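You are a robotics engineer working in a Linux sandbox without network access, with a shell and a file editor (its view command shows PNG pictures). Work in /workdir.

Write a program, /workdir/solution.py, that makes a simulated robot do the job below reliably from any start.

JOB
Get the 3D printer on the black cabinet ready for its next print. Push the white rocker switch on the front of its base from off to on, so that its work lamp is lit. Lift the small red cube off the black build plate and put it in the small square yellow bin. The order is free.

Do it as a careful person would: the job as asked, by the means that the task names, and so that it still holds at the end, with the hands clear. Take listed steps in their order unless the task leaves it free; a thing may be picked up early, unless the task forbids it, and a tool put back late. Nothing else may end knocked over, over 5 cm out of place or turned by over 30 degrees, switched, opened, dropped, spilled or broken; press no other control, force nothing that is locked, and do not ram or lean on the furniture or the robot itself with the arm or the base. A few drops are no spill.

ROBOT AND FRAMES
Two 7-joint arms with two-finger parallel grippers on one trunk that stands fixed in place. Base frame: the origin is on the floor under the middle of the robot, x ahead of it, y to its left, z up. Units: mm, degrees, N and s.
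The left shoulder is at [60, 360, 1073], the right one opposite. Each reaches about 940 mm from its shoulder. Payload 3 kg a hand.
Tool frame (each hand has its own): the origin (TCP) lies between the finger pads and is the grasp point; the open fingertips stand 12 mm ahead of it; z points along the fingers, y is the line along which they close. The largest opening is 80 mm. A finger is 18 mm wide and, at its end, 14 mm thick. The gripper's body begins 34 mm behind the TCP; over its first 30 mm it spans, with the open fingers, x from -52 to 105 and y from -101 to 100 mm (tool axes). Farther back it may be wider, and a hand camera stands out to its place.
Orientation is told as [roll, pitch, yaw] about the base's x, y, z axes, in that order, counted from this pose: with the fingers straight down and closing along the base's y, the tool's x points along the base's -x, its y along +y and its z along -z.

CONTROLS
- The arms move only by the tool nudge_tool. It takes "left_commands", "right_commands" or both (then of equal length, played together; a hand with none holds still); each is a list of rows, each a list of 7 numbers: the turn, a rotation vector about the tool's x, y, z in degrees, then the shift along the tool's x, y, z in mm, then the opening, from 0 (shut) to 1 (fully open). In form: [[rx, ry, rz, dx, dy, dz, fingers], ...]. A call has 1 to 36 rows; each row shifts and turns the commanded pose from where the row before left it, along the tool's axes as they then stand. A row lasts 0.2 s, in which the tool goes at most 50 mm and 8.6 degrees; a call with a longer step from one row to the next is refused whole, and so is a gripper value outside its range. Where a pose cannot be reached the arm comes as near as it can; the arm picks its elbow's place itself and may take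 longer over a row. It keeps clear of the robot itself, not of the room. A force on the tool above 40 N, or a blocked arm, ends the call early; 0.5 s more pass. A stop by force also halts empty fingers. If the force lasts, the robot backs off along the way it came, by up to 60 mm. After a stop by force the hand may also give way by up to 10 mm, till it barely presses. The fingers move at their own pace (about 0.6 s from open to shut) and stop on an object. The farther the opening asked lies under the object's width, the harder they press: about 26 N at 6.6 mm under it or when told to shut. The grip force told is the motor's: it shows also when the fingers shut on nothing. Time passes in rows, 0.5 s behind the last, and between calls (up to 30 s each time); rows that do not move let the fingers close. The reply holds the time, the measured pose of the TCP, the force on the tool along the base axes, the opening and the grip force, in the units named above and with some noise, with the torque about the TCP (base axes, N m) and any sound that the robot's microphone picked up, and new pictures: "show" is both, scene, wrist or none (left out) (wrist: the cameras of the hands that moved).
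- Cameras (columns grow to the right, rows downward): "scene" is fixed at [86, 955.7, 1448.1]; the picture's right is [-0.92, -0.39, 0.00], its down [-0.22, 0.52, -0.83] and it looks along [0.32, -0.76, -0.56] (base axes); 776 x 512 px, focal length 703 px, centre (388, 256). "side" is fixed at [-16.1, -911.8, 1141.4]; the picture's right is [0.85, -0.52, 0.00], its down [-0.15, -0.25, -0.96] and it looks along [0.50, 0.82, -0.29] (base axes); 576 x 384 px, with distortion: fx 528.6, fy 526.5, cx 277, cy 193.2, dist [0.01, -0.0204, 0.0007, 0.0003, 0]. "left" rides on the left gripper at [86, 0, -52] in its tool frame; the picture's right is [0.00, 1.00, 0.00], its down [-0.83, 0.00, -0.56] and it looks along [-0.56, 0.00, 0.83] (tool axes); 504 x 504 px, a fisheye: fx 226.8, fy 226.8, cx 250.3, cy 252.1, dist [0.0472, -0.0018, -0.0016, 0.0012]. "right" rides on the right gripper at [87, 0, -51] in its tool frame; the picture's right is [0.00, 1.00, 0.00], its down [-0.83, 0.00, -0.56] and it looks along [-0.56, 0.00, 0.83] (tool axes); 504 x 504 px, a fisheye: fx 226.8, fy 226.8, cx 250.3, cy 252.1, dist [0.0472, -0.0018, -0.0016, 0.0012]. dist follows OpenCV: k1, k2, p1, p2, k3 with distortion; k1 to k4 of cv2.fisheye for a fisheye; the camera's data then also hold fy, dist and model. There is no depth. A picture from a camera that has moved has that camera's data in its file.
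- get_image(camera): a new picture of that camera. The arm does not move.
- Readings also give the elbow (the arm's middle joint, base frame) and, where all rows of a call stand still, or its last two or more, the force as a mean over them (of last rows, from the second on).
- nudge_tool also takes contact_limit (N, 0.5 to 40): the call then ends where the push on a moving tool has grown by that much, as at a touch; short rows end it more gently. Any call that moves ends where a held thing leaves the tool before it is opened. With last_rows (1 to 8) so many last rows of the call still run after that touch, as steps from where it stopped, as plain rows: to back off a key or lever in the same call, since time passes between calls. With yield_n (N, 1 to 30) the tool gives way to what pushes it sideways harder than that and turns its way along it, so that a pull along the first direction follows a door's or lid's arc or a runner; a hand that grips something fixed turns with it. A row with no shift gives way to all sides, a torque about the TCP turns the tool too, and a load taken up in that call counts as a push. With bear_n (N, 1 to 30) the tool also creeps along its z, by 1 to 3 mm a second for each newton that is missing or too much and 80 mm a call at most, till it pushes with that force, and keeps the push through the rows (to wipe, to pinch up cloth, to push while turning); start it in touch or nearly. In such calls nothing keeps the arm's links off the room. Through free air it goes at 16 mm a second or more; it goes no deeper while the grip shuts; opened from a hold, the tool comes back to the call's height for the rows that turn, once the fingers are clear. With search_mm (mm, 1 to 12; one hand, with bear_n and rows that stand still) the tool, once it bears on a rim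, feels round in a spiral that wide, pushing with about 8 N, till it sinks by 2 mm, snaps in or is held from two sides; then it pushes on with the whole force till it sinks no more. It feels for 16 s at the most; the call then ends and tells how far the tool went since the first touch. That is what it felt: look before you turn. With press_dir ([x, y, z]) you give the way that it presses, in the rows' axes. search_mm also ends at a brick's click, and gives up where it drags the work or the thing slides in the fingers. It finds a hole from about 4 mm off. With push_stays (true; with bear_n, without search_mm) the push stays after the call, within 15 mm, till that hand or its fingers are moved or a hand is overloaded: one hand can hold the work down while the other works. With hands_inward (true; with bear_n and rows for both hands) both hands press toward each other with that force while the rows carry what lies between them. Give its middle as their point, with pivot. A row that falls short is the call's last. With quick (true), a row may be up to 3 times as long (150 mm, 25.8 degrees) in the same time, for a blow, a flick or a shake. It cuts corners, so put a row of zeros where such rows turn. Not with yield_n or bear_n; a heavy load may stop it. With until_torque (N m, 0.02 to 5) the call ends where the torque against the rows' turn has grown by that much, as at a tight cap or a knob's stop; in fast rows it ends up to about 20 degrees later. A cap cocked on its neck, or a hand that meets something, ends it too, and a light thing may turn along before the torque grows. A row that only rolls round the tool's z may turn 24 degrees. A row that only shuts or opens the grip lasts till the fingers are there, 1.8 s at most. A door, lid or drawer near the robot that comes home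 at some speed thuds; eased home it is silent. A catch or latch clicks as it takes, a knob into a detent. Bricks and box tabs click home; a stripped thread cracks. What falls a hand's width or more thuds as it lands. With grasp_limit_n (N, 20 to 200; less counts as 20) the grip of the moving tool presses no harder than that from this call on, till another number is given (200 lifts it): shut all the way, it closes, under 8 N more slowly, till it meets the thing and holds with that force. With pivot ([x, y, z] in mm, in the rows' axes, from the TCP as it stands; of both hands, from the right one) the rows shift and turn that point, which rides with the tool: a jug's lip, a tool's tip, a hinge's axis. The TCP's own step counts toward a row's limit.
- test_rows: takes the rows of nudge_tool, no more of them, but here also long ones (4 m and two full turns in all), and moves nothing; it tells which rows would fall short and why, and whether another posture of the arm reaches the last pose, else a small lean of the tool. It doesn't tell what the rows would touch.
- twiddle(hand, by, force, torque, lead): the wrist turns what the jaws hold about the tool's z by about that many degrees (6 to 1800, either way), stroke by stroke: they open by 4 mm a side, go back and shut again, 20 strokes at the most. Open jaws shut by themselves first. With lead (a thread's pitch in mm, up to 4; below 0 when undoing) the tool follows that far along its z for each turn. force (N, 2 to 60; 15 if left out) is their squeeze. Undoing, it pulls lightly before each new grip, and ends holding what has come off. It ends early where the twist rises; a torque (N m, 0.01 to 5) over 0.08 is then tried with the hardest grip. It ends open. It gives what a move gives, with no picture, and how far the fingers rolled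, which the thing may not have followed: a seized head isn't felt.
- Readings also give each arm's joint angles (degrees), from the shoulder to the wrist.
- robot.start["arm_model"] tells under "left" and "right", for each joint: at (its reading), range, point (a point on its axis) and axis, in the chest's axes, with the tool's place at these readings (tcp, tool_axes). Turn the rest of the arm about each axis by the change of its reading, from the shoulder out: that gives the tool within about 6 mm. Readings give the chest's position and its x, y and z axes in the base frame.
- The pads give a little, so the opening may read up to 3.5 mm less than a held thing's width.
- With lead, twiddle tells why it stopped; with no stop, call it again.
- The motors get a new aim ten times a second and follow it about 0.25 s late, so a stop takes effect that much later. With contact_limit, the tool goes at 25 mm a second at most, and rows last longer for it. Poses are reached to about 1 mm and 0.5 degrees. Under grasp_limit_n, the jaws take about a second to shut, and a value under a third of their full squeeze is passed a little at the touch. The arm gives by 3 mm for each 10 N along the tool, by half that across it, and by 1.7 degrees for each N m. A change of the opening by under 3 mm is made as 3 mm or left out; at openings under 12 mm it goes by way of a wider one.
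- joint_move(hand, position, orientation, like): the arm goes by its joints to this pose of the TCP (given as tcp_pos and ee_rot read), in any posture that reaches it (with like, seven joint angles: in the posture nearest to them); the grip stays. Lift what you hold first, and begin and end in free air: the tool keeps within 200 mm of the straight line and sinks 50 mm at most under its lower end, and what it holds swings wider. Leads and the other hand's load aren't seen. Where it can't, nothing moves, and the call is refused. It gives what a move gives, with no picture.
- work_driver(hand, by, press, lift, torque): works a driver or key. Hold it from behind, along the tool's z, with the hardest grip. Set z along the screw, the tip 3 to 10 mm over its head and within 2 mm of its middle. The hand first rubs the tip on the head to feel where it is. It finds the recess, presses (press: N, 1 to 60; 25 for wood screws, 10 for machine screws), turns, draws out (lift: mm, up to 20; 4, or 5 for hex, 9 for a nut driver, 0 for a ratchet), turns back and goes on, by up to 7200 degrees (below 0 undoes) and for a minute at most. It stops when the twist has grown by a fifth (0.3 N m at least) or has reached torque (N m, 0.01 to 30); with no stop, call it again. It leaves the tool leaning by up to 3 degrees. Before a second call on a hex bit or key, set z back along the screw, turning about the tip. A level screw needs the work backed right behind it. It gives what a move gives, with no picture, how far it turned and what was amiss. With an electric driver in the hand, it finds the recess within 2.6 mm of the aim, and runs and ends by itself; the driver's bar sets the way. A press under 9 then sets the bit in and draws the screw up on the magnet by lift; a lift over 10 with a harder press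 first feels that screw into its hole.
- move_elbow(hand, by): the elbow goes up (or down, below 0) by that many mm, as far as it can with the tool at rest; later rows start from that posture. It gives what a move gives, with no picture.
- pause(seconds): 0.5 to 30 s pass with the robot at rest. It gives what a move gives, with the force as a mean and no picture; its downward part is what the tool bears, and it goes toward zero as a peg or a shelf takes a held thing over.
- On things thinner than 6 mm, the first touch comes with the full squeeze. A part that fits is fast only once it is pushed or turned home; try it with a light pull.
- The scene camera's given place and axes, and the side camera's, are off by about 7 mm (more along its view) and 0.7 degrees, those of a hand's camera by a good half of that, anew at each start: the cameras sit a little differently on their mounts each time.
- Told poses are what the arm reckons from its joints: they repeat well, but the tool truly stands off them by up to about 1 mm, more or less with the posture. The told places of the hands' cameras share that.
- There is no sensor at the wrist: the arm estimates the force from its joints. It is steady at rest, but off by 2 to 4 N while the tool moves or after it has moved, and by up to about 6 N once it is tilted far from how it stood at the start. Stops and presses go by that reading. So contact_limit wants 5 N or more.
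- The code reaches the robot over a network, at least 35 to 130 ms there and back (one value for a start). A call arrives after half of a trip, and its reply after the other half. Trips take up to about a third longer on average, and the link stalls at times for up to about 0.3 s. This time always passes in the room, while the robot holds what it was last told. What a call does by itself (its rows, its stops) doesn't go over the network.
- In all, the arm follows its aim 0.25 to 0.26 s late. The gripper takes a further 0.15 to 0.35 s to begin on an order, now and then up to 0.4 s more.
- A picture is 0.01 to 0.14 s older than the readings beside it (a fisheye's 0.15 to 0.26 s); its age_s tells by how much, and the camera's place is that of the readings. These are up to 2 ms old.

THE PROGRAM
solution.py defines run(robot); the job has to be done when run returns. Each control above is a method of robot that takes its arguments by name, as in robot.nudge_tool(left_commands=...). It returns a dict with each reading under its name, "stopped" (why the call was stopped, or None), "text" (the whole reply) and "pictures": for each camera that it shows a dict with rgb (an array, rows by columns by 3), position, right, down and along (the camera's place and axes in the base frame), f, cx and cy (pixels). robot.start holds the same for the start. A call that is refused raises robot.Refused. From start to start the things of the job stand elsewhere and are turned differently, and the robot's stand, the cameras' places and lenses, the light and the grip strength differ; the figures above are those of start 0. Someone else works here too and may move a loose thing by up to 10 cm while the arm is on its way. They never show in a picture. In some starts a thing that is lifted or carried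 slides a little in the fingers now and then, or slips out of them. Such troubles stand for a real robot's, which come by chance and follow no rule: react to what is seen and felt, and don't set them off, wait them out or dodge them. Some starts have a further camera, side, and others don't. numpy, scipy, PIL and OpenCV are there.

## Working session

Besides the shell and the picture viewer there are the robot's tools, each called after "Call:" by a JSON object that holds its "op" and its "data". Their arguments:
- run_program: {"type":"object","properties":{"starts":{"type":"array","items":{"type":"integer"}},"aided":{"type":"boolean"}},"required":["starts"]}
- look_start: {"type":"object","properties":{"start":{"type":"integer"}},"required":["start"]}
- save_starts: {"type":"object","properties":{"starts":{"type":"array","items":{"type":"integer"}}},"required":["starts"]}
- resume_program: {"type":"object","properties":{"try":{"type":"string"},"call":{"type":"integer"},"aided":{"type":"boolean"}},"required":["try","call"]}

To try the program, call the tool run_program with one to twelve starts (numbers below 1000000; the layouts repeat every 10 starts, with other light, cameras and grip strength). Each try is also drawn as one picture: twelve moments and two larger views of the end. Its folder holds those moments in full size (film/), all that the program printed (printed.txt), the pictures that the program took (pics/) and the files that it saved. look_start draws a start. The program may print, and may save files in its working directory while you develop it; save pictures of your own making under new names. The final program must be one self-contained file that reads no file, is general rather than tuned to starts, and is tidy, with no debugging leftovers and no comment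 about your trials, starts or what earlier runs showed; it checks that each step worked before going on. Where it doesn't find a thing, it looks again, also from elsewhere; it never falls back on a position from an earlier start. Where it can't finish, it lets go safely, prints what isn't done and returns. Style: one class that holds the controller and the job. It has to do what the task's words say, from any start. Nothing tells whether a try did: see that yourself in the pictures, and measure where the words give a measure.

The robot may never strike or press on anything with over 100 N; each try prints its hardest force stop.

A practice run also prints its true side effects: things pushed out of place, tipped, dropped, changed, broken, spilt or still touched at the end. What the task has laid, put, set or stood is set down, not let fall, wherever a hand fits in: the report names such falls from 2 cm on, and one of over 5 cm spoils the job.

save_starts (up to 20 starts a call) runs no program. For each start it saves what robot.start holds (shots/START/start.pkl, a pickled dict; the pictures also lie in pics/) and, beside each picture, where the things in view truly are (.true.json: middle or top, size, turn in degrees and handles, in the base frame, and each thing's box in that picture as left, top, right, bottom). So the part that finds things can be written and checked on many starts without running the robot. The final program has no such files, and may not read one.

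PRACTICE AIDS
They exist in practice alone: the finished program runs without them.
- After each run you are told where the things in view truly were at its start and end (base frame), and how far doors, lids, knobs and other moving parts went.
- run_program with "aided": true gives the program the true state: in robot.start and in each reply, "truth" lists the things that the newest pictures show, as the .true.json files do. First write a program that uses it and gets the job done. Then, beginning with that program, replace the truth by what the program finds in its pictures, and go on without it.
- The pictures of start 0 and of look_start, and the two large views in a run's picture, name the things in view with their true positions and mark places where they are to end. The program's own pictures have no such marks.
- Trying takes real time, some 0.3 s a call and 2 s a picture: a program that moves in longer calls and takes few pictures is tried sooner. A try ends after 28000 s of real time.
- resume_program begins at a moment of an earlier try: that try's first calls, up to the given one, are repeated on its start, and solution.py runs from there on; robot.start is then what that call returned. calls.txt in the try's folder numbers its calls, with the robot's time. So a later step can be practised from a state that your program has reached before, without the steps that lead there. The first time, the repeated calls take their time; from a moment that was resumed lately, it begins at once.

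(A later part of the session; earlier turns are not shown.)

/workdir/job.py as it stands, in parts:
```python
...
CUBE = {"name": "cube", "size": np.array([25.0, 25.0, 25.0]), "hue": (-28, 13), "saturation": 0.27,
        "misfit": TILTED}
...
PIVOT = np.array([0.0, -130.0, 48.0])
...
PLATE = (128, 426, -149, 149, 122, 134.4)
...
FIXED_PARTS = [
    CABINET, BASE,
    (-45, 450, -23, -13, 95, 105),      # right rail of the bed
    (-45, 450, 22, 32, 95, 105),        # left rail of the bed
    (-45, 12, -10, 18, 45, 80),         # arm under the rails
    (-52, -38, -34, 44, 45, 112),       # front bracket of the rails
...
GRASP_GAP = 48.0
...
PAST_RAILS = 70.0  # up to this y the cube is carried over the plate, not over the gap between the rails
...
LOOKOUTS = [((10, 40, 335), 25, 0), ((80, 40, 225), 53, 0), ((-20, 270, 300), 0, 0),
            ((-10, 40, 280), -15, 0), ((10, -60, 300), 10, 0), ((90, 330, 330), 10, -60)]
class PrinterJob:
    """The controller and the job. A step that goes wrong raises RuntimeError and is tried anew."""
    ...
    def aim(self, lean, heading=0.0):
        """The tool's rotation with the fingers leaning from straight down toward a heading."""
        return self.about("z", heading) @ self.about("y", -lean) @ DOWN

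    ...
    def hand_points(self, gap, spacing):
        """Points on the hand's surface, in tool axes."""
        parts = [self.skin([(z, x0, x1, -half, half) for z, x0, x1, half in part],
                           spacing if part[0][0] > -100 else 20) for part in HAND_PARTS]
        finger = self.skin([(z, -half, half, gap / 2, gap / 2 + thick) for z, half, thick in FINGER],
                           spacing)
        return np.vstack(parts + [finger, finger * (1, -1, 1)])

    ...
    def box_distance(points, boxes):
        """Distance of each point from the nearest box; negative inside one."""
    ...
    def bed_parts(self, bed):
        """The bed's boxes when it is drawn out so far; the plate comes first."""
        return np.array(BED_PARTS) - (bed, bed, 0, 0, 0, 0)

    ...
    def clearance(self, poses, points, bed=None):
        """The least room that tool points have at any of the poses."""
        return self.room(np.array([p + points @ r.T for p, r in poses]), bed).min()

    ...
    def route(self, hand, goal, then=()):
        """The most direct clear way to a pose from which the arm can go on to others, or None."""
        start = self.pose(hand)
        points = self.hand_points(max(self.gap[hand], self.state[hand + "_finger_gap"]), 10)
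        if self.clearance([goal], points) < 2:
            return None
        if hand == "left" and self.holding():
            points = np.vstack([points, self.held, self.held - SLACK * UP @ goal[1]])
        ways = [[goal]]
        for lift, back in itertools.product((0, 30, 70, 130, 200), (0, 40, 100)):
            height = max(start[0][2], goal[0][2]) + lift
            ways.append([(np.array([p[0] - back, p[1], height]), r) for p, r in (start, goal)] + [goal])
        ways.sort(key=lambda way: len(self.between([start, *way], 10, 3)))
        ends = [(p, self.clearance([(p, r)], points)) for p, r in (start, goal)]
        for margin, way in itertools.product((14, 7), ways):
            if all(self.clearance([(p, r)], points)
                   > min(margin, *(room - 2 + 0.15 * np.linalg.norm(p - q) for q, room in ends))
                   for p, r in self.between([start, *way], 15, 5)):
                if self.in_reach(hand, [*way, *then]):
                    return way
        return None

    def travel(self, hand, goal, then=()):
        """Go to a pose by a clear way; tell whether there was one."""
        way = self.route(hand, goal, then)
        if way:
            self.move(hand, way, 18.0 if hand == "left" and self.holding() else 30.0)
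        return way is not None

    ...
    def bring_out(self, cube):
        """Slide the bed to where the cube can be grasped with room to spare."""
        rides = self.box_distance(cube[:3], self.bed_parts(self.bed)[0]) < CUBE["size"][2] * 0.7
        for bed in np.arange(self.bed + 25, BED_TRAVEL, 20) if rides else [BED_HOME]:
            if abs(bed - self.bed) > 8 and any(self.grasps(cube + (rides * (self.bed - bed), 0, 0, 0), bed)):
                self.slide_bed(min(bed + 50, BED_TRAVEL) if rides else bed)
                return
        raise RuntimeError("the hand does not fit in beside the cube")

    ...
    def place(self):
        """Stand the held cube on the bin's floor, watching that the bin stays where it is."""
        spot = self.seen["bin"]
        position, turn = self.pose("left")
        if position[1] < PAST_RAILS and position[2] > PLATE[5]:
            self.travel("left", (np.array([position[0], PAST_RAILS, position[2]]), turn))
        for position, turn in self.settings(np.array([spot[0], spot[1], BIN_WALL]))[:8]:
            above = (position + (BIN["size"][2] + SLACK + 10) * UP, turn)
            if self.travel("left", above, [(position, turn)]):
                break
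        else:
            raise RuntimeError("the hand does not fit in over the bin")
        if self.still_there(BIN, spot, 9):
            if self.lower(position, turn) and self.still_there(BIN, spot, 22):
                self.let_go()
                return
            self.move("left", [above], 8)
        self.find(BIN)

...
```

```bash
cd /workdir && cat tail.py; cat sm.py; cat lg.sh; python sm.py 030; ./lg.sh 030_start61 200 | head -80
```

```text
# ---- development logging
def _trace():
    import functools
    np.set_printoptions(precision=1, suppress=True, linewidth=200)
    def short(v):
        if isinstance(v, dict): return v.get("name", "view")
        if isinstance(v, np.ndarray): return np.round(v, 1).tolist() if v.ndim == 1 else "R%d/%d" % (np.degrees(np.arccos(np.clip(-v[2, 2], -1, 1))).round(), np.degrees(np.arctan2(-v[0, 1], v[1, 1])).round()) if v.shape == (3, 3) else "arr"
        if isinstance(v, (list, tuple)): return [short(x) for x in v][:4]
        if isinstance(v, (float, np.floating)): return round(float(v), 2)
        return v
    def wrap(name):
        f = getattr(PrinterJob, name)
        @functools.wraps(f)
        def g(self, *a, **k):
            try:
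                r = f(self, *a, **k)
            except Exception as e:
                LOG.write(f"[{self.state['time_s']:.0f}] {name}{short(a)} RAISED {e}\n"); LOG.flush(); raise
            extra = ""
            if name in ("feel", "set_gap", "lower"):
                h = a[0] if isinstance(a[0], str) else "left"
                extra = f" at {short(self.pose(h))} gap {self.state[h + '_finger_gap']} F {self.state[h + '_contact_force']}"
            if name in ("find_printer", "switch_lamp_on"): extra = f" origin {short(self.origin)} yaw {np.degrees(np.arctan2(self.axes[1, 0], self.axes[0, 0])):.2f}"
            if name in ("measure_bed", "slide_bed"): extra = f" bed {self.bed:.1f}"
            if name == "calibrate": extra = f" {short(self.mount_error[a[0]])}"
            if name in ("find", "measure") and r is not None: extra = f" base {short(self.origin + self.axes @ r[:3])}"
            if name == "fit": a = a[1:]
            LOG.write(f"[{self.state['time_s']:.0f}] {name}{short(a)} -> {short(r)}{extra}\n"); LOG.flush()
            return r
        setattr(PrinterJob, name, g)
    for n in "calibrate find_printer fit_rocker switch_lamp_on find measure fit still_there travel feel set_gap pick bring_out slide_bed measure_bed place lower let_go move_cube put_down restore_bed withdraw candidates grip_is_firm way_out".split():
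        wrap(n)
class _Spy:
    def __init__(s, r): s.r = r; s.last = None
    def __getattr__(s, n):
        f = getattr(s.r, n)
        if n not in ("nudge_tool", "get_image"): return f
        def g(**k):
            r = f(**k)
            if n == "nudge_tool":
                notes = [l for l in r["text"].split("\n") if l.strip() and not l.startswith(("left", "right", "chest", "time", "stop"))]
                if r["stopped"] or notes: LOG.write(f"      NUDGE {(r['stopped'] or '')[:110]} | {' / '.join(notes)[:160]}\n")
            t = r.get("truth")
            if t:
                t = t["things"] if isinstance(t, dict) else t
                for x in t:
                    if x["name"] in ("test cube", "build plate", "print bed", "printed bin"):
                        v = (x["centre"], x.get("yaw"), x.get("now"))
                        if s.__dict__.setdefault("seen", {}).get(x["name"]) != v:
                            s.seen[x["name"]] = v; LOG.write(f"      TRUTH {x['name']} {v}\n")
            return r
        return g
def run(robot):
    PrinterJob(_Spy(robot)).run()
LOG = open("log.txt", "w")
_trace()
import sys,re,glob
for d in sorted(glob.glob(f'runs/{sys.argv[1]}_start*'),key=lambda x:int(x.split('start')[1])):
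    L=open(d+'/log.txt').read().split('\n');o=[]
    for l in L:
        if 'switch_lamp_on' in l: o.append('org'+re.sub(r'.*-> ','',l).replace('origin ',''))
        elif "feel['right'" in l: o.append('press'+re.search(r'at \[(\[.*?\])',l).group(1))
        elif "find['cube'] ->" in l: o.append('cube'+re.search(r'base (\[.*\])',l).group(1))
        elif 'RAISED' in l and 'move_cube' in l: o.append('!'+l.split('RAISED')[1][:70])
        elif 'grip_is_firm' in l: o.append('firm='+l.split('-> ')[1])
        elif 'slide_bed' in l: o.append('bed'+l.split('bed')[-1])
        elif "feel['left'" in l:
            m=re.search(r"feel\['left', \[(\[.*?\]), '(.*?)'\], (.*?), (.*?)\] -> (\w+) at \[(\[.*?\]).*gap (\S+)",l)
            if m.group(3)=='4.0': o.append(f'grasp {m.group(2)} {m.group(5)}')
            if m.group(3)=='3.0': o.append(f'lower {m.group(2)} dz={eval(m.group(6))[2]-eval(m.group(1))[2]-12:.0f} gap {m.group(7)}')
        elif 'left the tool' in l and 'NUDGE' in l: o.append('LOST')
        elif 'passed its limit' in l and 'NUDGE' in l: o.append('FORCE')
        elif 'still_there' in l and 'bin' in l and 'False' in l: o.append('BINMOVED')
    print(d[5:],' | '.join(o))
#!/bin/bash
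# short log
grep -v "^\[[0-9]*\] \(travel.*True\|candidates\|measure\[\|set_gap\|withdraw\|put_down\|calibrate.*True\|move_cube\[\] -> False\|place\[\] -> \|let_go\|pick.*-> None\|lower\|bring_out.*None\)\|\] fit\[\|force on the tool changed" runs/$1/log.txt | cut -c1-${2:-170}
030_start20 org[9] switch_lamp_on[] RAISED there is no clear way to the lamp switch | org[10] switch_lamp_on[] RAISED there is no clear way to the lamp switch | org[12] switch_lamp_on[] RAISED there is no clear way to the lamp switch | cube[764.5, -20.4, 746.2] | bed 72.7 | cube[692.3, -20.5, 746.2] | grasp R20/1 False | firm=True | LOST | ! the left hand was stopped in row 6 (left hand): the held thing left t | cube[647.7, 95.1, 746.2] | grasp R53/-44 False | firm=True | lower R0/-50 dz=3 gap 24.2 | cube[532.8, 323.1, 611.3] | bed 10.5
030_start46 org[9] switch_lamp_on[] RAISED there is no clear way to the lamp switch | org[11] switch_lamp_on[] RAISED there is no clear way to the lamp switch | org[12] switch_lamp_on[] RAISED there is no clear way to the lamp switch | cube[764.7, -68.9, 747.2] | ! the hand does not fit in beside the cube | cube[764.9, -69.9, 747.4] | ! the hand does not fit in beside the cube | cube[763.9, -69.1, 747.8] | ! the hand does not fit in beside the cube | cube[763.5, -69.0, 747.4] | ! the hand does not fit in beside the cube | cube[763.7, -69.2, 747.6] | ! the hand does not fit in beside the cube | cube[765.2, -69.2, 746.9] | ! the hand does not fit in beside the cube | cube[763.7, -69.1, 747.6] | ! the hand does not fit in beside the cube | cube[764.4, -69.3, 747.5] | ! the hand does not fit in beside the cube | cube[764.2, -68.9, 747.8] | ! the hand does not fit in beside the cube | cube[763.8, -68.8, 747.9] | ! the hand does not fit in beside the cube | cube[764.0, -68.9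, 747.6] | ! the hand does not fit in beside the cube | cube[765.3, -68.9, 747.3] | ! the hand does not fit in beside the cube | cube[765.4, -69.1, 747.3] | ! the hand does not fit in beside the cube | cube[762.6, -69.3, 747.9] | ! the hand does not fit in beside the cube | cube[763.5, -68.9, 747.6] | ! the hand does not fit in beside the cube | cube[764.9, -68.9, 747.6] | ! the hand does not fit in beside the cube | cube[765.8, -69.3, 747.5] | ! the hand does not fit in beside the cube | cube[764.7, -68.9, 747.1] | ! the hand does not fit in beside the cube | cube[764.0, -69.1, 747.6] | ! the hand does not fit in beside the cube | cube[762.6, -69.1, 748.0] | ! the hand does not fit in beside the cube
030_start53 org[8] switch_lamp_on[] RAISED there is no clear way to the lamp switch | org[10] switch_lamp_on[] RAISED there is no clear way to the lamp switch | org[11] switch_lamp_on[] RAISED there is no clear way to the lamp switch | cube[763.2, -69.8, 745.2] | bed 73.4 | cube[691.4, -70.0, 745.2] | grasp R20/2 False | firm=True | lower R10/-50 dz=13 gap 24.2 | cube[524.9, 277.9, 609.9] | bed 15.5
030_start54 org[10] switch_lamp_on[] RAISED there is no clear way to the lamp switch | org[11] switch_lamp_on[] RAISED there is no clear way to the lamp switch | org[12] switch_lamp_on[] RAISED there is no clear way to the lamp switch | cube[754.5, -64.6, 752.2] | grasp R53/2 False | firm=True | lower R0/-50 dz=12 gap 23.9 | cube[618.1, 250.7, 611.2]
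030_start61 org[8] switch_lamp_on[] RAISED there is no clear way to the lamp switch | org[9] switch_lamp_on[] RAISED there is no clear way to the lamp switch | org[11] switch_lamp_on[] RAISED there is no clear way to the lamp switch | cube[762.4, 30.5, 748.5] | bed 71.7 | cube[690.5, 29.2, 748.5] | grasp R20/-1 False | firm=True | lower R10/-60 dz=4 gap 24.2 | cube[590.0, 297.9, 613.1] | FORCE | FORCE | bed 7.8
030_start62 org[9] switch_lamp_on[] RAISED there is no clear way to the lamp switch | org[10] switch_lamp_on[] RAISED there is no clear way to the lamp switch | org[12] switch_lamp_on[] RAISED there is no clear way to the lamp switch | cube[764.6, 30.7, 746.0] | bed 73.2 | cube[691.5, 30.7, 746.0] | grasp R20/2 False | firm=True | lower R10/-70 dz=1 gap 24.7 | cube[581.8, 337.3, 611.5] | bed 7.8
      TRUTH test cube ([763.0, 30.0, 747.0], -90.0, None)
      TRUTH printed bin ([584.0, 305.0, 620.0], -18.0, None)
[3] find_printer[] -> None origin [575.1, 29.8, 601.6] yaw 0.84
[8] travel['right', [[-10.0, -130.0, 148.0], 'R8/0']] -> False
[8] switch_lamp_on[] RAISED there is no clear way to the lamp switch
[9] travel['right', [[-10.0, -130.0, 148.0], 'R8/0']] -> False
[9] switch_lamp_on[] RAISED there is no clear way to the lamp switch
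[11] travel['right', [[-10.0, -130.0, 148.0], 'R8/0']] -> False
[11] switch_lamp_on[] RAISED there is no clear way to the lamp switch
      TRUTH build plate ([844.0, 30.0, 733.0], -90.0, None)
      TRUTH print bed ([857.0, 31.0, 725.0], None, 0.0)
[19] find['bin'] -> [13.7, 274.0, 20.0, -19.1] base [584.8, 303.9, 621.6]
[26] find['cube'] -> [187.3, -2.1, 146.9, 2.1] base [762.4, 30.5, 748.5]
[29] measure_bed[] -> None bed -0.1
[40] feel['left', [[143.1, 39.9, 142.4], 'R40/0'], 2.0, 6] -> True at [[143.2, 39.8, 147.9], 'R40/0'] gap 0.0 F [1.0, 0.1, -0.4]
      TRUTH test cube ([693.0, 30.0, 747.0], -90.0, None)
      TRUTH build plate ([774.0, 30.0, 733.0], -90.0, None)
      TRUTH print bed ([787.0, 31.0, 725.0], None, 69.2)
[45] feel['left', [[68.1, 39.7, 147.7], 'R40/0'], 5.0, 16] -> False at [[71.8, 40.0, 147.5], 'R40/0'] gap 0.0 F [5.0, 2.2, 15.1]
      TRUTH test cube ([692.0, 29.0, 747.0], -90.0, None)
      TRUTH build plate ([773.0, 30.0, 733.0], -90.0, None)
      TRUTH print bed ([786.0, 31.0, 725.0], None, 70.2)
[50] measure_bed[] -> None bed 71.7
[50] slide_bed[75.0] -> None bed 71.7
[56] find['cube'] -> [115.4, -2.3, 146.9, -0.6] base [690.5, 29.2, 748.5]
[58] still_there['cube', [115.4, -2.3, 146.9, -0.6], 9] -> True
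[61] feel['left', [[115.4, -2.3, 155.9], 'R20/-1'], 4.0, 8] -> False at [[115.2, -2.1, 155.8], 'R20/0'] gap 47.6 F [0.5, -1.3, 1.3]
[64] way_out[[115.2, -2.1, 155.8], 'R20/-1'] -> [94.6, -1.9, 212.2]
      TRUTH test cube ([671.0, 29.0, 803.0], -90.0, None)
[66] grip_is_firm[] -> True
      TRUTH test cube ([670.0, 102.0, 804.0], -90.0, None)
      TRUTH test cube ([586.0, 303.0, 684.0], -149.0, None)
[76] still_there['bin', [13.7, 274.0, 20.0, -19.1], 9] -> True
      TRUTH test cube ([587.0, 303.0, 619.0], -149.0, None)
[81] feel['left', [[14.5, 272.9, 14.3], 'R10/-60'], 3.0, 6] -> True at [[16.1, 272.3, 30.5], 'R10/-60'] gap 24.2 F [-0.7, -2.0, 0.0]
[81] still_there['bin', [13.7, 274.0, 20.0, -19.1], 22] -> True
      TRUTH test cube ([588.0, 302.0, 616.0], -149.0, None)
[87] find['cube'] -> [18.8, 267.9, 11.5, 31.3] base [590.0, 297.9, 613.1]
[93] find['bin'] -> [13.8, 274.4, 20.0, -18.7] base [584.9, 304.4, 621.6]
[93] move_cube[] -> True
[96] measure_bed[] -> None bed 71.5
[104] feel['left', [[71.5, 0.0, 142.4], 'R40/0'], 2.0, 6] -> True at [[72.5, -0.1, 147.5], 'R40/0'] gap 0.0 F [0.2, 0.3, -0.4]
      TRUTH print bed ([786.0, 31.0, 725.0], None, 70.1)
      TRUTH build plate ([789.0, 29.0, 733.0], -90.0, None)
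      TRUTH print bed ([802.0, 31.0, 725.0], None, 54.4)
[107] feel['left', [[135.6, -0.3, 147.4], 'R40/0'], 5.0, 16] -> True at [[86.3, -1.1, 147.5], 'R40/0'] gap 0.0 F [-0.4, -1.0, 3.6]
[112] measure_bed[] -> None bed 55.5
      NUDGE stopped in row 8 (left hand): the force on the tool passed its limit at 40 N (the readings are from after the  | 
      TRUTH build plate ([793.0, 29.0, 733.0], -90.0, None)
      TRUTH print bed ([806.0, 31.0, 725.0], None, 50.2)
[119] feel['left', [[87.5, 0.0, 142.4], 'R40/0'], 2.0, 6] -> True at [[88.2, 0.2, 147.7], 'R40/0'] gap 9.2 F [2.2, 0.0, 0.2]
      NUDGE stopped in row 4 (left hand): the force on the tool passed its limit at 40 N (the readings are from after the  | 
      TRUTH build plate ([802.0, 30.0, 733.0], -90.0, None)
      TRUTH print bed ([815.0, 31.0, 725.0], None, 41.8)
[122] feel['left', [[135.0, 0.4, 147.4], 'R40/0'], 5.0, 16] -> True at [[97.0, -0.6, 147.7], 'R40/0'] gap 0.0 F [1.2, -1.0, 0.3]
[127] measure_bed[] -> None bed 42.5
      TRUTH print bed ([815.0, 31.0, 725.0], None, 41.6)
[134] feel['left', [[100.5, 0.0, 142.4], 'R40/0'], 2.0, 6] -> True at [[101.1, 0.2, 147.8], 'R40/0'] gap 0.0 F [-0.1, -1.6, -0.1]
      TRUTH build plate ([837.0, 31.0, 733.0], -90.0, None)
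      TRUTH print bed ([850.0, 31.0, 725.0], None, 6.5)
[138] feel['left', [[135.6, 0.1, 147.7], 'R40/0'], 5.0, 16] -> False at [[136.7, -0.6, 147.6], 'R40/0'] gap 0.0 F [-1.7, 0.4, 13.0]
[143] measure_bed[] -> None bed 7.8
[143] slide_bed[8] -> None bed 7.8
[143] restore_bed[] -> True
```

```bash
cd /workdir && cat > chk.py <<'E'
import numpy as np, importlib, job
from job import *
class R: start={}
j=PrinterJob(R())
def who(pose, pts, bed=0):
    P=pose[0]+pts@pose[1].T
    out=[]
    for i,b in enumerate(FIXED_PARTS):
        d=j.box_distance(P,[b]).min()
        if d<12: out.append((b,round(d,1)))
    return out
for gap in (0,80):
    pts=j.hand_points(gap,10)
    for off in ((-10,0,100),(-5,60,75),(-5,-45,75),(-5,0,58),(-5,0,40),(-3,0,12)):
        pose=(PIVOT+off,j.aim(-8))
        print(gap,off,round(j.clearance([pose],pts),1),who(pose,pts))
pts=j.hand_points(48,10)
for l in LOOKOUTS:
    pose=(np.array(l[0],float),j.aim(*l[1:]))
    print(l,round(j.clearance([pose],pts),1),who(pose,pts))
for bed in (0,70,150,240):
  j.bed=bed
  for y,z in ((20,290),(60,340)):
    pose=(np.array([60-bed,y,z],float),j.aim(15))
    print(bed,y,z,round(j.clearance([pose],pts),1),who(pose,pts))
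E
python chk.py; cat kin.py | head -80
```

```text
0 (-10, 0, 100) -20.5 [((99, 200, -200, -120, 150, 500), np.float64(-20.5))]
0 (-5, 60, 75) -25.5 [((99, 200, -200, -120, 150, 500), np.float64(-25.5))]
0 (-5, -45, 75) -25.5 [((-20, 200, -290, -190, 0, 110), np.float64(1.0)), ((99, 200, -200, -120, 150, 500), np.float64(-25.5))]
0 (-5, 0, 58) -25.5 [((99, 200, -200, -120, 150, 500), np.float64(-25.5))]
0 (-5, 0, 40) -25.5 [((12, 450, -190, 197, 0, 80), np.float64(9.3)), ((19, 29, -30, 38, 80, 110), np.float64(9.0)), ((-20, 200, -290, -190, 0, 110), np.float64(9.0)), ((99, 200, -200, -120, 150, 500), np.float64(-25.5))]
0 (-3, 0, 12) -27.5 [((12, 450, -190, 197, 0, 80), np.float64(1.6)), ((-45, 450, -23, -13, 95, 105), np.float64(6.6)), ((19, 29, -30, 38, 80, 110), np.float64(-0.7)), ((-14, 12, -152, -102, 28, 58), np.float64(-9.3)), ((-20, 200, -290, -190, 0, 110), np.float64(-19.0)), ((99, 200, -200, -120, 150, 500), np.float64(-27.5))]
80 (-10, 0, 100) -20.5 [((99, 200, -200, -120, 150, 500), np.float64(-20.5))]
80 (-5, 60, 75) -25.5 [((-45, 450, -23, -13, 95, 105), np.float64(4.9)), ((99, 200, -200, -120, 150, 500), np.float64(-25.5))]
80 (-5, -45, 75) -25.5 [((-20, 200, -290, -190, 0, 110), np.float64(-0.1)), ((99, 200, -200, -120, 150, 500), np.float64(-25.5))]
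80 (-5, 0, 58) -25.5 [((-20, 200, -290, -190, 0, 110), np.float64(5.0)), ((99, 200, -200, -120, 150, 500), np.float64(-25.5))]
80 (-5, 0, 40) -25.5 [((12, 450, -190, 197, 0, 80), np.float64(9.3)), ((19, 29, -30, 38, 80, 110), np.float64(9.0)), ((-20, 200, -290, -190, 0, 110), np.float64(-1.7)), ((99, 200, -200, -120, 150, 500), np.float64(-25.5))]
80 (-3, 0, 12) -27.5 [((12, 450, -190, 197, 0, 80), np.float64(1.6)), ((-45, 450, -23, -13, 95, 105), np.float64(6.6)), ((19, 29, -30, 38, 80, 110), np.float64(-0.7)), ((-20, 200, -290, -190, 0, 110), np.float64(-19.0)), ((99, 200, -200, -120, 150, 500), np.float64(-27.5))]
((10, 40, 335), 25, 0) 105.0 []
((80, 40, 225), 53, 0) 57.3 []
((-20, 270, 300), 0, 0) 114.0 []
((-10, 40, 280), -15, 0) 32.0 []
((10, -60, 300), 10, 0) 37.3 []
((90, 330, 330), 10, -60) 24.8 []
0 20 290 47.7 []
0 60 340 48.4 []
70 20 290 89.4 []
70 60 340 118.4 []
150 20 290 151.2 []
150 60 340 187.0 []
240 20 290 151.2 []
240 60 340 199.6 []
"""kinematic dry run of the planning with truth in place of vision"""
import sys, numpy as np, multiprocessing as mp
from job import *
np.set_printoptions(precision=1,suppress=True,linewidth=220)
BINS=[(523,334,85,-20),(584,305,-18,30),(578,340,-114,30),(520,284,-6,-70),(606,263,-10,-70),(622,322,95,-20),(605,234,31,-70),(532,250,-143,-70),(540,230,-121,-20),(574,256,94,-20)]
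class R:
    start={}
    class Refused(Exception): pass
class K(PrinterJob):
    def __init__(s,cube,bin_,rng):
        super().__init__(R()); s.cube=np.array(cube,float); s.bin=np.array(bin_,float); s.tbed=0; s.rng=rng; s.ev=[]
        s.P={'left':(np.array([-86.,220,380]),s.aim(15)),'right':(np.array([-178.,-300,400]),s.aim(0))}
        s.state.update(left_finger_gap=80.,right_finger_gap=0.); s.grip=None; s.origin=np.array([576.,-20,600]); s.minroom=99
    def pose(s,h): return s.P[h]
    def in_reach(s,h,w): return True
    def look(s,h): return True
    def play(s,h,rows,**o):
        p,r=s.P[h]
        for row in rows:
            d=r@np.array(row[3:6]); low=(p+d+s.hand_points(0,20)[:, :]@r.T)
            p=p+d; r=r@Rotation.from_rotvec(row[:3],degrees=True).as_matrix()
            if s.grip is not None:
                c=p+s.grip@r.T; s.cube[:3]=c.mean(0)
                if o and c[:,2].min()<3 and d[2]<0: s.P[h]=(p,r); return 'touch'
            elif s.gap[h]==0 and o.get('contact_limit')==6 and p[2]<149.4: s.P[h]=(p,r); return 'touch'
            elif s.gap[h]==0 and o.get('contact_limit')==16: s.tbed-=d[0]; s.cube[0]+=d[0]*(s.cube[2]>140)
        s.P[h]=(p,r)
    def set_gap(s,h,g):
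        s.gap[h]=g; p,r=s.P[h]
        if g==0 and np.linalg.norm(p-s.cube[:3])<25:
            s.state[h+'_finger_gap']=25.; s.grip=(s.placed(CORNERS*25,s.cube)[0]-p)@r; s.ev.append('grasp R%d/%d b%.0f'%(np.degrees(np.arccos(min(1,-r[2,2]))).round(),np.degrees(np.arctan2(-r[0,1],r[1,1])).round(),np.linalg.norm((p-s.cube[:3])[:2])))
        else:
            if s.grip is not None: s.cube[2]=15.5; s.ev.append('put R%d/%d room %.1f'%(np.degrees(np.arccos(min(1,-r[2,2]))).round(),np.degrees(np.arctan2(-r[0,1],r[1,1])).round(),s.clearance([(p,r)],s.hand_points(33,5))))
            s.state[h+'_finger_gap']=g; s.grip=None
    def still_there(s,*a): return True
    def grip_is_firm(s): return True
    def find(s,t):
        x=(s.cube if t is CUBE else s.bin)+s.rng.uniform(-2.5,2.5,4)*(1,1,0,1)
        if not (t is CUBE and s.in_bin(x)):
            for a in ((60,85,35),(-20,0,-45)):
                if s.view_of(x[:3],a) is None: raise LookupError('no view of '+t['name'])
        s.seen[t['name']]=x; return x
    def measure_bed(s):
        if not any(s.travel('left',(np.array([60-s.bed,y,z]),s.aim(15))) for y,z in ((20,290),(60,340))): raise RuntimeError('no bed view')
        s.bed=s.tbed+s.rng.uniform(0,4); s.ev.append('bed%.0f'%s.bed)
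    def attempt(s,step,times,*a):
        for i in range(min(times,6)):
            try:
                if step(*a): return True
            except (RuntimeError,LookupError) as e: s.ev.append('!'+str(e))
        return False
def one(k):
    rng=np.random.default_rng(k); bx,by,yaw,cy=BINS[k%10]
    while True:
        a=rng.uniform(0,2*np.pi); d=rng.uniform(30,100)*(k//10%3>0)
        c=np.array([187+d*np.cos(a),d*np.sin(a),146.9,rng.uniform(-25,25)*(d>0)])
        if c[0]>140: break
    J=K(c,(bx-576,by-cy,20,yaw),rng)
    ok=J.attempt(J.move_cube,20); ok2=J.attempt(J.restore_bed,2); ok3=J.attempt(J.withdraw,2,'left')
    return f"{k} {'OK ' if ok and ok2 and ok3 else 'FAIL'} cube {c} "+' | '.join(J.ev)
if __name__=='__main__':
    with mp.Pool() as P:
        for l in P.imap(one,range(int(sys.argv[1]),int(sys.argv[2]))): print(l,flush=True)
```

```bash
cd /workdir && ./lg.sh 030_start46 200 | head -30; ./lg.sh 030_start53 200 | tail -32; ls runs | tail -20; ls runs/030_start61
```

```text
      TRUTH test cube ([763.0, -70.0, 747.0], -90.0, None)
      TRUTH printed bin ([605.0, 234.0, 620.0], 31.0, None)
[4] find_printer[] -> None origin [577.8, -71.4, 593.6] yaw 0.62
[9] travel['right', [[-10.0, -130.0, 148.0], 'R8/0']] -> False
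[9] switch_lamp_on[] RAISED there is no clear way to the lamp switch
[11] travel['right', [[-10.0, -130.0, 148.0], 'R8/0']] -> False
[11] switch_lamp_on[] RAISED there is no clear way to the lamp switch
[12] travel['right', [[-10.0, -130.0, 148.0], 'R8/0']] -> False
[12] switch_lamp_on[] RAISED there is no clear way to the lamp switch
[20] find['bin'] -> [33.8, 305.9, 20.0, 31.9] base [608.3, 234.9, 613.6]
      TRUTH build plate ([844.0, -70.0, 733.0], -90.0, None)
      TRUTH print bed ([857.0, -69.0, 725.0], None, 0.0)
[33] find['cube'] -> [186.9, 0.5, 153.6, 0.8] base [764.7, -68.9, 747.2]
[33] bring_out[[186.9, 0.5, 153.6, 0.8]] RAISED the hand does not fit in beside the cube
[33] pick[[186.9, 0.5, 153.6, 0.8]] RAISED the hand does not fit in beside the cube
[33] move_cube[] RAISED the hand does not fit in beside the cube
[38] find['cube'] -> [187.0, -0.6, 153.9, 4.5] base [764.9, -69.9, 747.4]
[38] bring_out[[187.0, -0.6, 153.9, 4.5]] RAISED the hand does not fit in beside the cube
[38] pick[[187.0, -0.6, 153.9, 4.5]] RAISED the hand does not fit in beside the cube
[38] move_cube[] RAISED the hand does not fit in beside the cube
[43] find['cube'] -> [186.1, 0.3, 154.2, 1.5] base [763.9, -69.1, 747.8]
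[43] bring_out[[186.1, 0.3, 154.2, 1.5]] RAISED the hand does not fit in beside the cube
[43] pick[[186.1, 0.3, 154.2, 1.5]] RAISED the hand does not fit in beside the cube
[43] move_cube[] RAISED the hand does not fit in beside the cube
[48] find['cube'] -> [185.7, 0.4, 153.8, 0.9] base [763.5, -69.0, 747.4]
[48] bring_out[[185.7, 0.4, 153.8, 0.9]] RAISED the hand does not fit in beside the cube
[48] pick[[185.7, 0.4, 153.8, 0.9]] RAISED the hand does not fit in beside the cube
[48] move_cube[] RAISED the hand does not fit in beside the cube
[53] find['cube'] -> [185.9, 0.2, 154.1, 1.1] base [763.7, -69.2, 747.6]
[53] bring_out[[185.9, 0.2, 154.1, 1.1]] RAISED the hand does not fit in beside the cube
      TRUTH test cube ([691.0, -70.0, 747.0], -90.0, None)
      TRUTH build plate ([772.0, -70.0, 733.0], -90.0, None)
      TRUTH print bed ([787.0, -69.0, 725.0], None, 69.7)
[66] measure_bed[] -> None bed 73.4
[66] slide_bed[75.0] -> None bed 73.4
[72] find['cube'] -> [113.8, -1.5, 146.9, 2.2] base [691.4, -70.0, 745.2]
[74] still_there['cube', [113.8, -1.5, 146.9, 2.2], 9] -> True
[77] feel['left', [[113.8, -1.5, 155.9], 'R20/2'], 4.0, 8] -> False at [[114.2, -1.6, 155.8], 'R20/2'] gap 47.8 F [-0.7, -0.7, 0.9]
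      TRUTH test cube ([692.0, -70.0, 747.0], -87.0, None)
[79] way_out[[114.2, -1.6, 155.8], 'R20/2'] -> [93.7, -2.4, 212.1]
      TRUTH test cube ([673.0, -71.0, 792.0], -88.0, None)
      TRUTH test cube ([673.0, -70.0, 791.0], -88.0, None)
[82] grip_is_firm[] -> True
      TRUTH test cube ([673.0, 1.0, 792.0], -88.0, None)
      TRUTH test cube ([521.0, 282.0, 674.0], -140.0, None)
[92] still_there['bin', [-56.8, 351.1, 20.0, -5.1], 9] -> True
      TRUTH test cube ([522.0, 282.0, 619.0], -140.0, None)
[97] feel['left', [[-55.7, 349.5, 14.1], 'R10/-50'], 3.0, 6] -> True at [[-55.5, 348.5, 38.9], 'R10/-50'] gap 24.2 F [0.0, -1.1, 0.1]
[97] still_there['bin', [-56.8, 351.1, 20.0, -5.1], 22] -> True
      TRUTH test cube ([522.0, 282.0, 616.0], -140.0, None)
[103] find['cube'] -> [-53.4, 346.2, 11.5, -48.2] base [524.9, 277.9, 609.9]
[108] find['bin'] -> [-56.1, 351.5, 20.0, -5.0] base [522.2, 283.3, 618.3]
[108] move_cube[] -> True
[112] measure_bed[] -> None bed 72.3
[119] feel['left', [[70.7, 0.0, 142.4], 'R40/0'], 2.0, 6] -> True at [[70.8, -0.3, 150.7], 'R40/0'] gap 0.0 F [-1.1, 0.9, 1.0]
      TRUTH print bed ([787.0, -69.0, 725.0], None, 69.6)
      TRUTH build plate ([829.0, -67.0, 733.0], -90.0, None)
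      TRUTH print bed ([842.0, -69.0, 725.0], None, 14.8)
[124] feel['left', [[135.4, -0.3, 150.6], 'R40/0'], 5.0, 16] -> False at [[134.7, -2.1, 150.9], 'R40/0'] gap 0.0 F [-5.1, 1.7, 14.5]
[130] measure_bed[] -> None bed 15.5
[130] slide_bed[8] -> None bed 15.5
[130] restore_bed[] -> True
023_start45
023_start46
023_start47
023_start48
023_start49
024_start46
025_start46
026_start53
026_start58
027_start53
027_start54
027_start55
028_start55
029_start46
030_start20
030_start46
030_start53
030_start54
030_start61
030_start62
calls.txt
film
film.png
log.txt
pics
printed.txt
solution.py
```

```bash
cd /workdir && python - <<'E'
s=open('job.py').read()
s=s.replace('''        if self.clearance([goal], points) < 2:
            return None
''','')
old='''        if position[1] < PAST_RAILS and position[2] > PLATE[5]:
            self.travel("left", (np.array([position[0], PAST_RAILS, position[2]]), turn))
'''
new='''        aside = (np.array([position[0], PAST_RAILS, position[2]]), turn)
        if (position[1] < PAST_RAILS and position[2] > PLATE[5]
                and self.clearance([aside], self.hand_points(GRASP_GAP, 10)) > 2):
            self.travel("left", aside)
'''
assert old in s; s=s.replace(old,new)
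old='''        rides = self.box_distance(cube[:3], self.bed_parts(self.bed)[0]) < CUBE["size"][2] * 0.7
'''
new='''        rides = cube[2] > PLATE[5]
'''
assert old in s; s=s.replace(old,new)
open('job.py','w').write(s)
E
cat job.py tail.py > solution.py; OMP_NUM_THREADS=1 timeout 500 python kin.py 0 30 | cut -c1-200; nproc
```

```text
0 OK  cube [187.   -0.  146.9  -0. ] bed0 | bed78 | grasp R20/2 b3 | put R10/-50 room 3.1 | bed77 | bed10
1 OK  cube [187.   -0.  146.9  -0. ] bed2 | bed74 | grasp R20/-2 b2 | put R10/-60 room 2.8 | bed76 | bed7
2 OK  cube [187.    0.  146.9   0. ] bed1 | bed76 | grasp R20/2 b1 | put R10/-70 room 3.0 | bed78 | bed6
3 OK  cube [187.    0.  146.9   0. ] bed2 | bed75 | grasp R20/-1 b1 | put R10/-50 room 2.9 | bed75 | bed8
4 OK  cube [187.   -0.  146.9   0. ] bed2 | bed75 | grasp R20/2 b3 | put R10/-50 room 2.4 | bed75 | bed8
5 OK  cube [187.   -0.  146.9   0. ] bed1 | bed76 | grasp R20/-1 b3 | put R10/-40 room 2.3 | bed78 | bed5
6 OK  cube [187.   -0.  146.9  -0. ] bed3 | bed72 | grasp R20/-2 b3 | put R10/-10 room 1.4 | bed74 | bed6
7 OK  cube [187.   -0.  146.9   0. ] bed1 | bed75 | grasp R20/2 b0 | put R10/-10 room 3.1 | bed76 | bed8
8 OK  cube [187.    0.  146.9  -0. ] bed1 | bed75 | grasp R20/-1 b2 | put R20/-40 room -0.5 | bed75 | bed9
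9 OK  cube [187.   -0.  146.9   0. ] bed0 | bed75 | grasp R20/-1 b3 | put R10/-40 room 3.0 | bed78 | bed7
10 OK  cube [229.8 -12.2 146.9  16.4] bed1 | bed176 | grasp R20/15 b2 | put R10/-50 room 2.9 | bed175 | bed8
11 OK  cube [231.9  46.9 146.9   5.1] bed2 | bed156 | grasp R20/6 b2 | put R10/-60 room 2.2 | bed155 | bed7
12 OK  cube [186.5  96.3 146.9 -15.5] bed2 | bed93 | grasp R35/-16 b4 | put R0/-70 room 4.4 | bed97 | bed7
13 OK  cube [246.3 -67.5 146.9  15.6] bed3 | bed212 | grasp R20/16 b2 | put R10/-50 room 3.1 | bed216 | bed4
14 OK  cube [213.9 -48.3 146.9  10.1] bed0 | bed177 | grasp R20/9 b1 | put R10/-50 room 2.4 | bed175 | bed8
15 OK  cube [156.3 -81.5 146.9  -7.8] bed3 | bed114 | grasp R20/-8 b3 | put R10/-40 room 2.1 | bed115 | bed6
16 OK  cube [144.5  60.  146.9 -23.9] grasp R45/-23 b7 | put R0/-10 room 4.9
17 OK  cube [210.2 -34.1 146.9   2.9] bed2 | bed173 | grasp R20/3 b3 | put R10/-10 room 1.9 | bed176 | bed6
18 OK  cube [272.   48.6 146.9   3.2] bed4 | bed191 | grasp R20/4 b1 | put R10/-80 room 2.7 | bed194 | bed8
19 OK  cube [235.1  19.1 146.9  10.9] bed3 | bed155 | grasp R20/13 b0 | put R10/-40 room 2.9 | bed154 | bed9
20 OK  cube [175.3  61.2 146.9 -18.9] grasp R53/-6 b5 | put R0/-50 room 5.1
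21 OK  cube [201.1 -71.  146.9  10.5] bed3 | bed136 | grasp R28/9 b5 | put R10/-60 room 3.5 | bed134 | bed9
22 OK  cube [157.7  32.7 146.9 -20.6] grasp R53/-20 b5 | put R0/-70 room 4.1
23 OK  cube [161.2 -70.3 146.9 -18.6] bed1 | bed94 | grasp R20/-18 b1 | put R10/-50 room 2.6 | bed94 | bed11
24 OK  cube [158.8  51.1 146.9   3.7] grasp R45/5 b7 | put R0/-50 room 4.8
25 OK  cube [203.   25.4 146.9 -14.2] bed4 | bed113 | grasp R20/-14 b2 | put R10/-40 room 1.6 | bed114 | bed8
26 OK  cube [140.7   2.4 146.9 -21.6] grasp R45/-22 b7 | put R0/-10 room 4.7
27 OK  cube [170.2 -49.2 146.9 -18.9] bed1 | bed98 | grasp R20/-18 b2 | put R10/-10 room 2.3 | bed97 | bed6
28 OK  cube [241.9 -73.8 146.9  13.3] bed3 | bed215 | grasp R20/12 b3 | put R20/-40 room -0.4 | bed215 | bed7
29 OK  cube [249.2  20.2 146.9   1. ] bed2 | bed176 | grasp R20/3 b2 | put R10/-40 room 2.8 | bed176 | bed7
2
```

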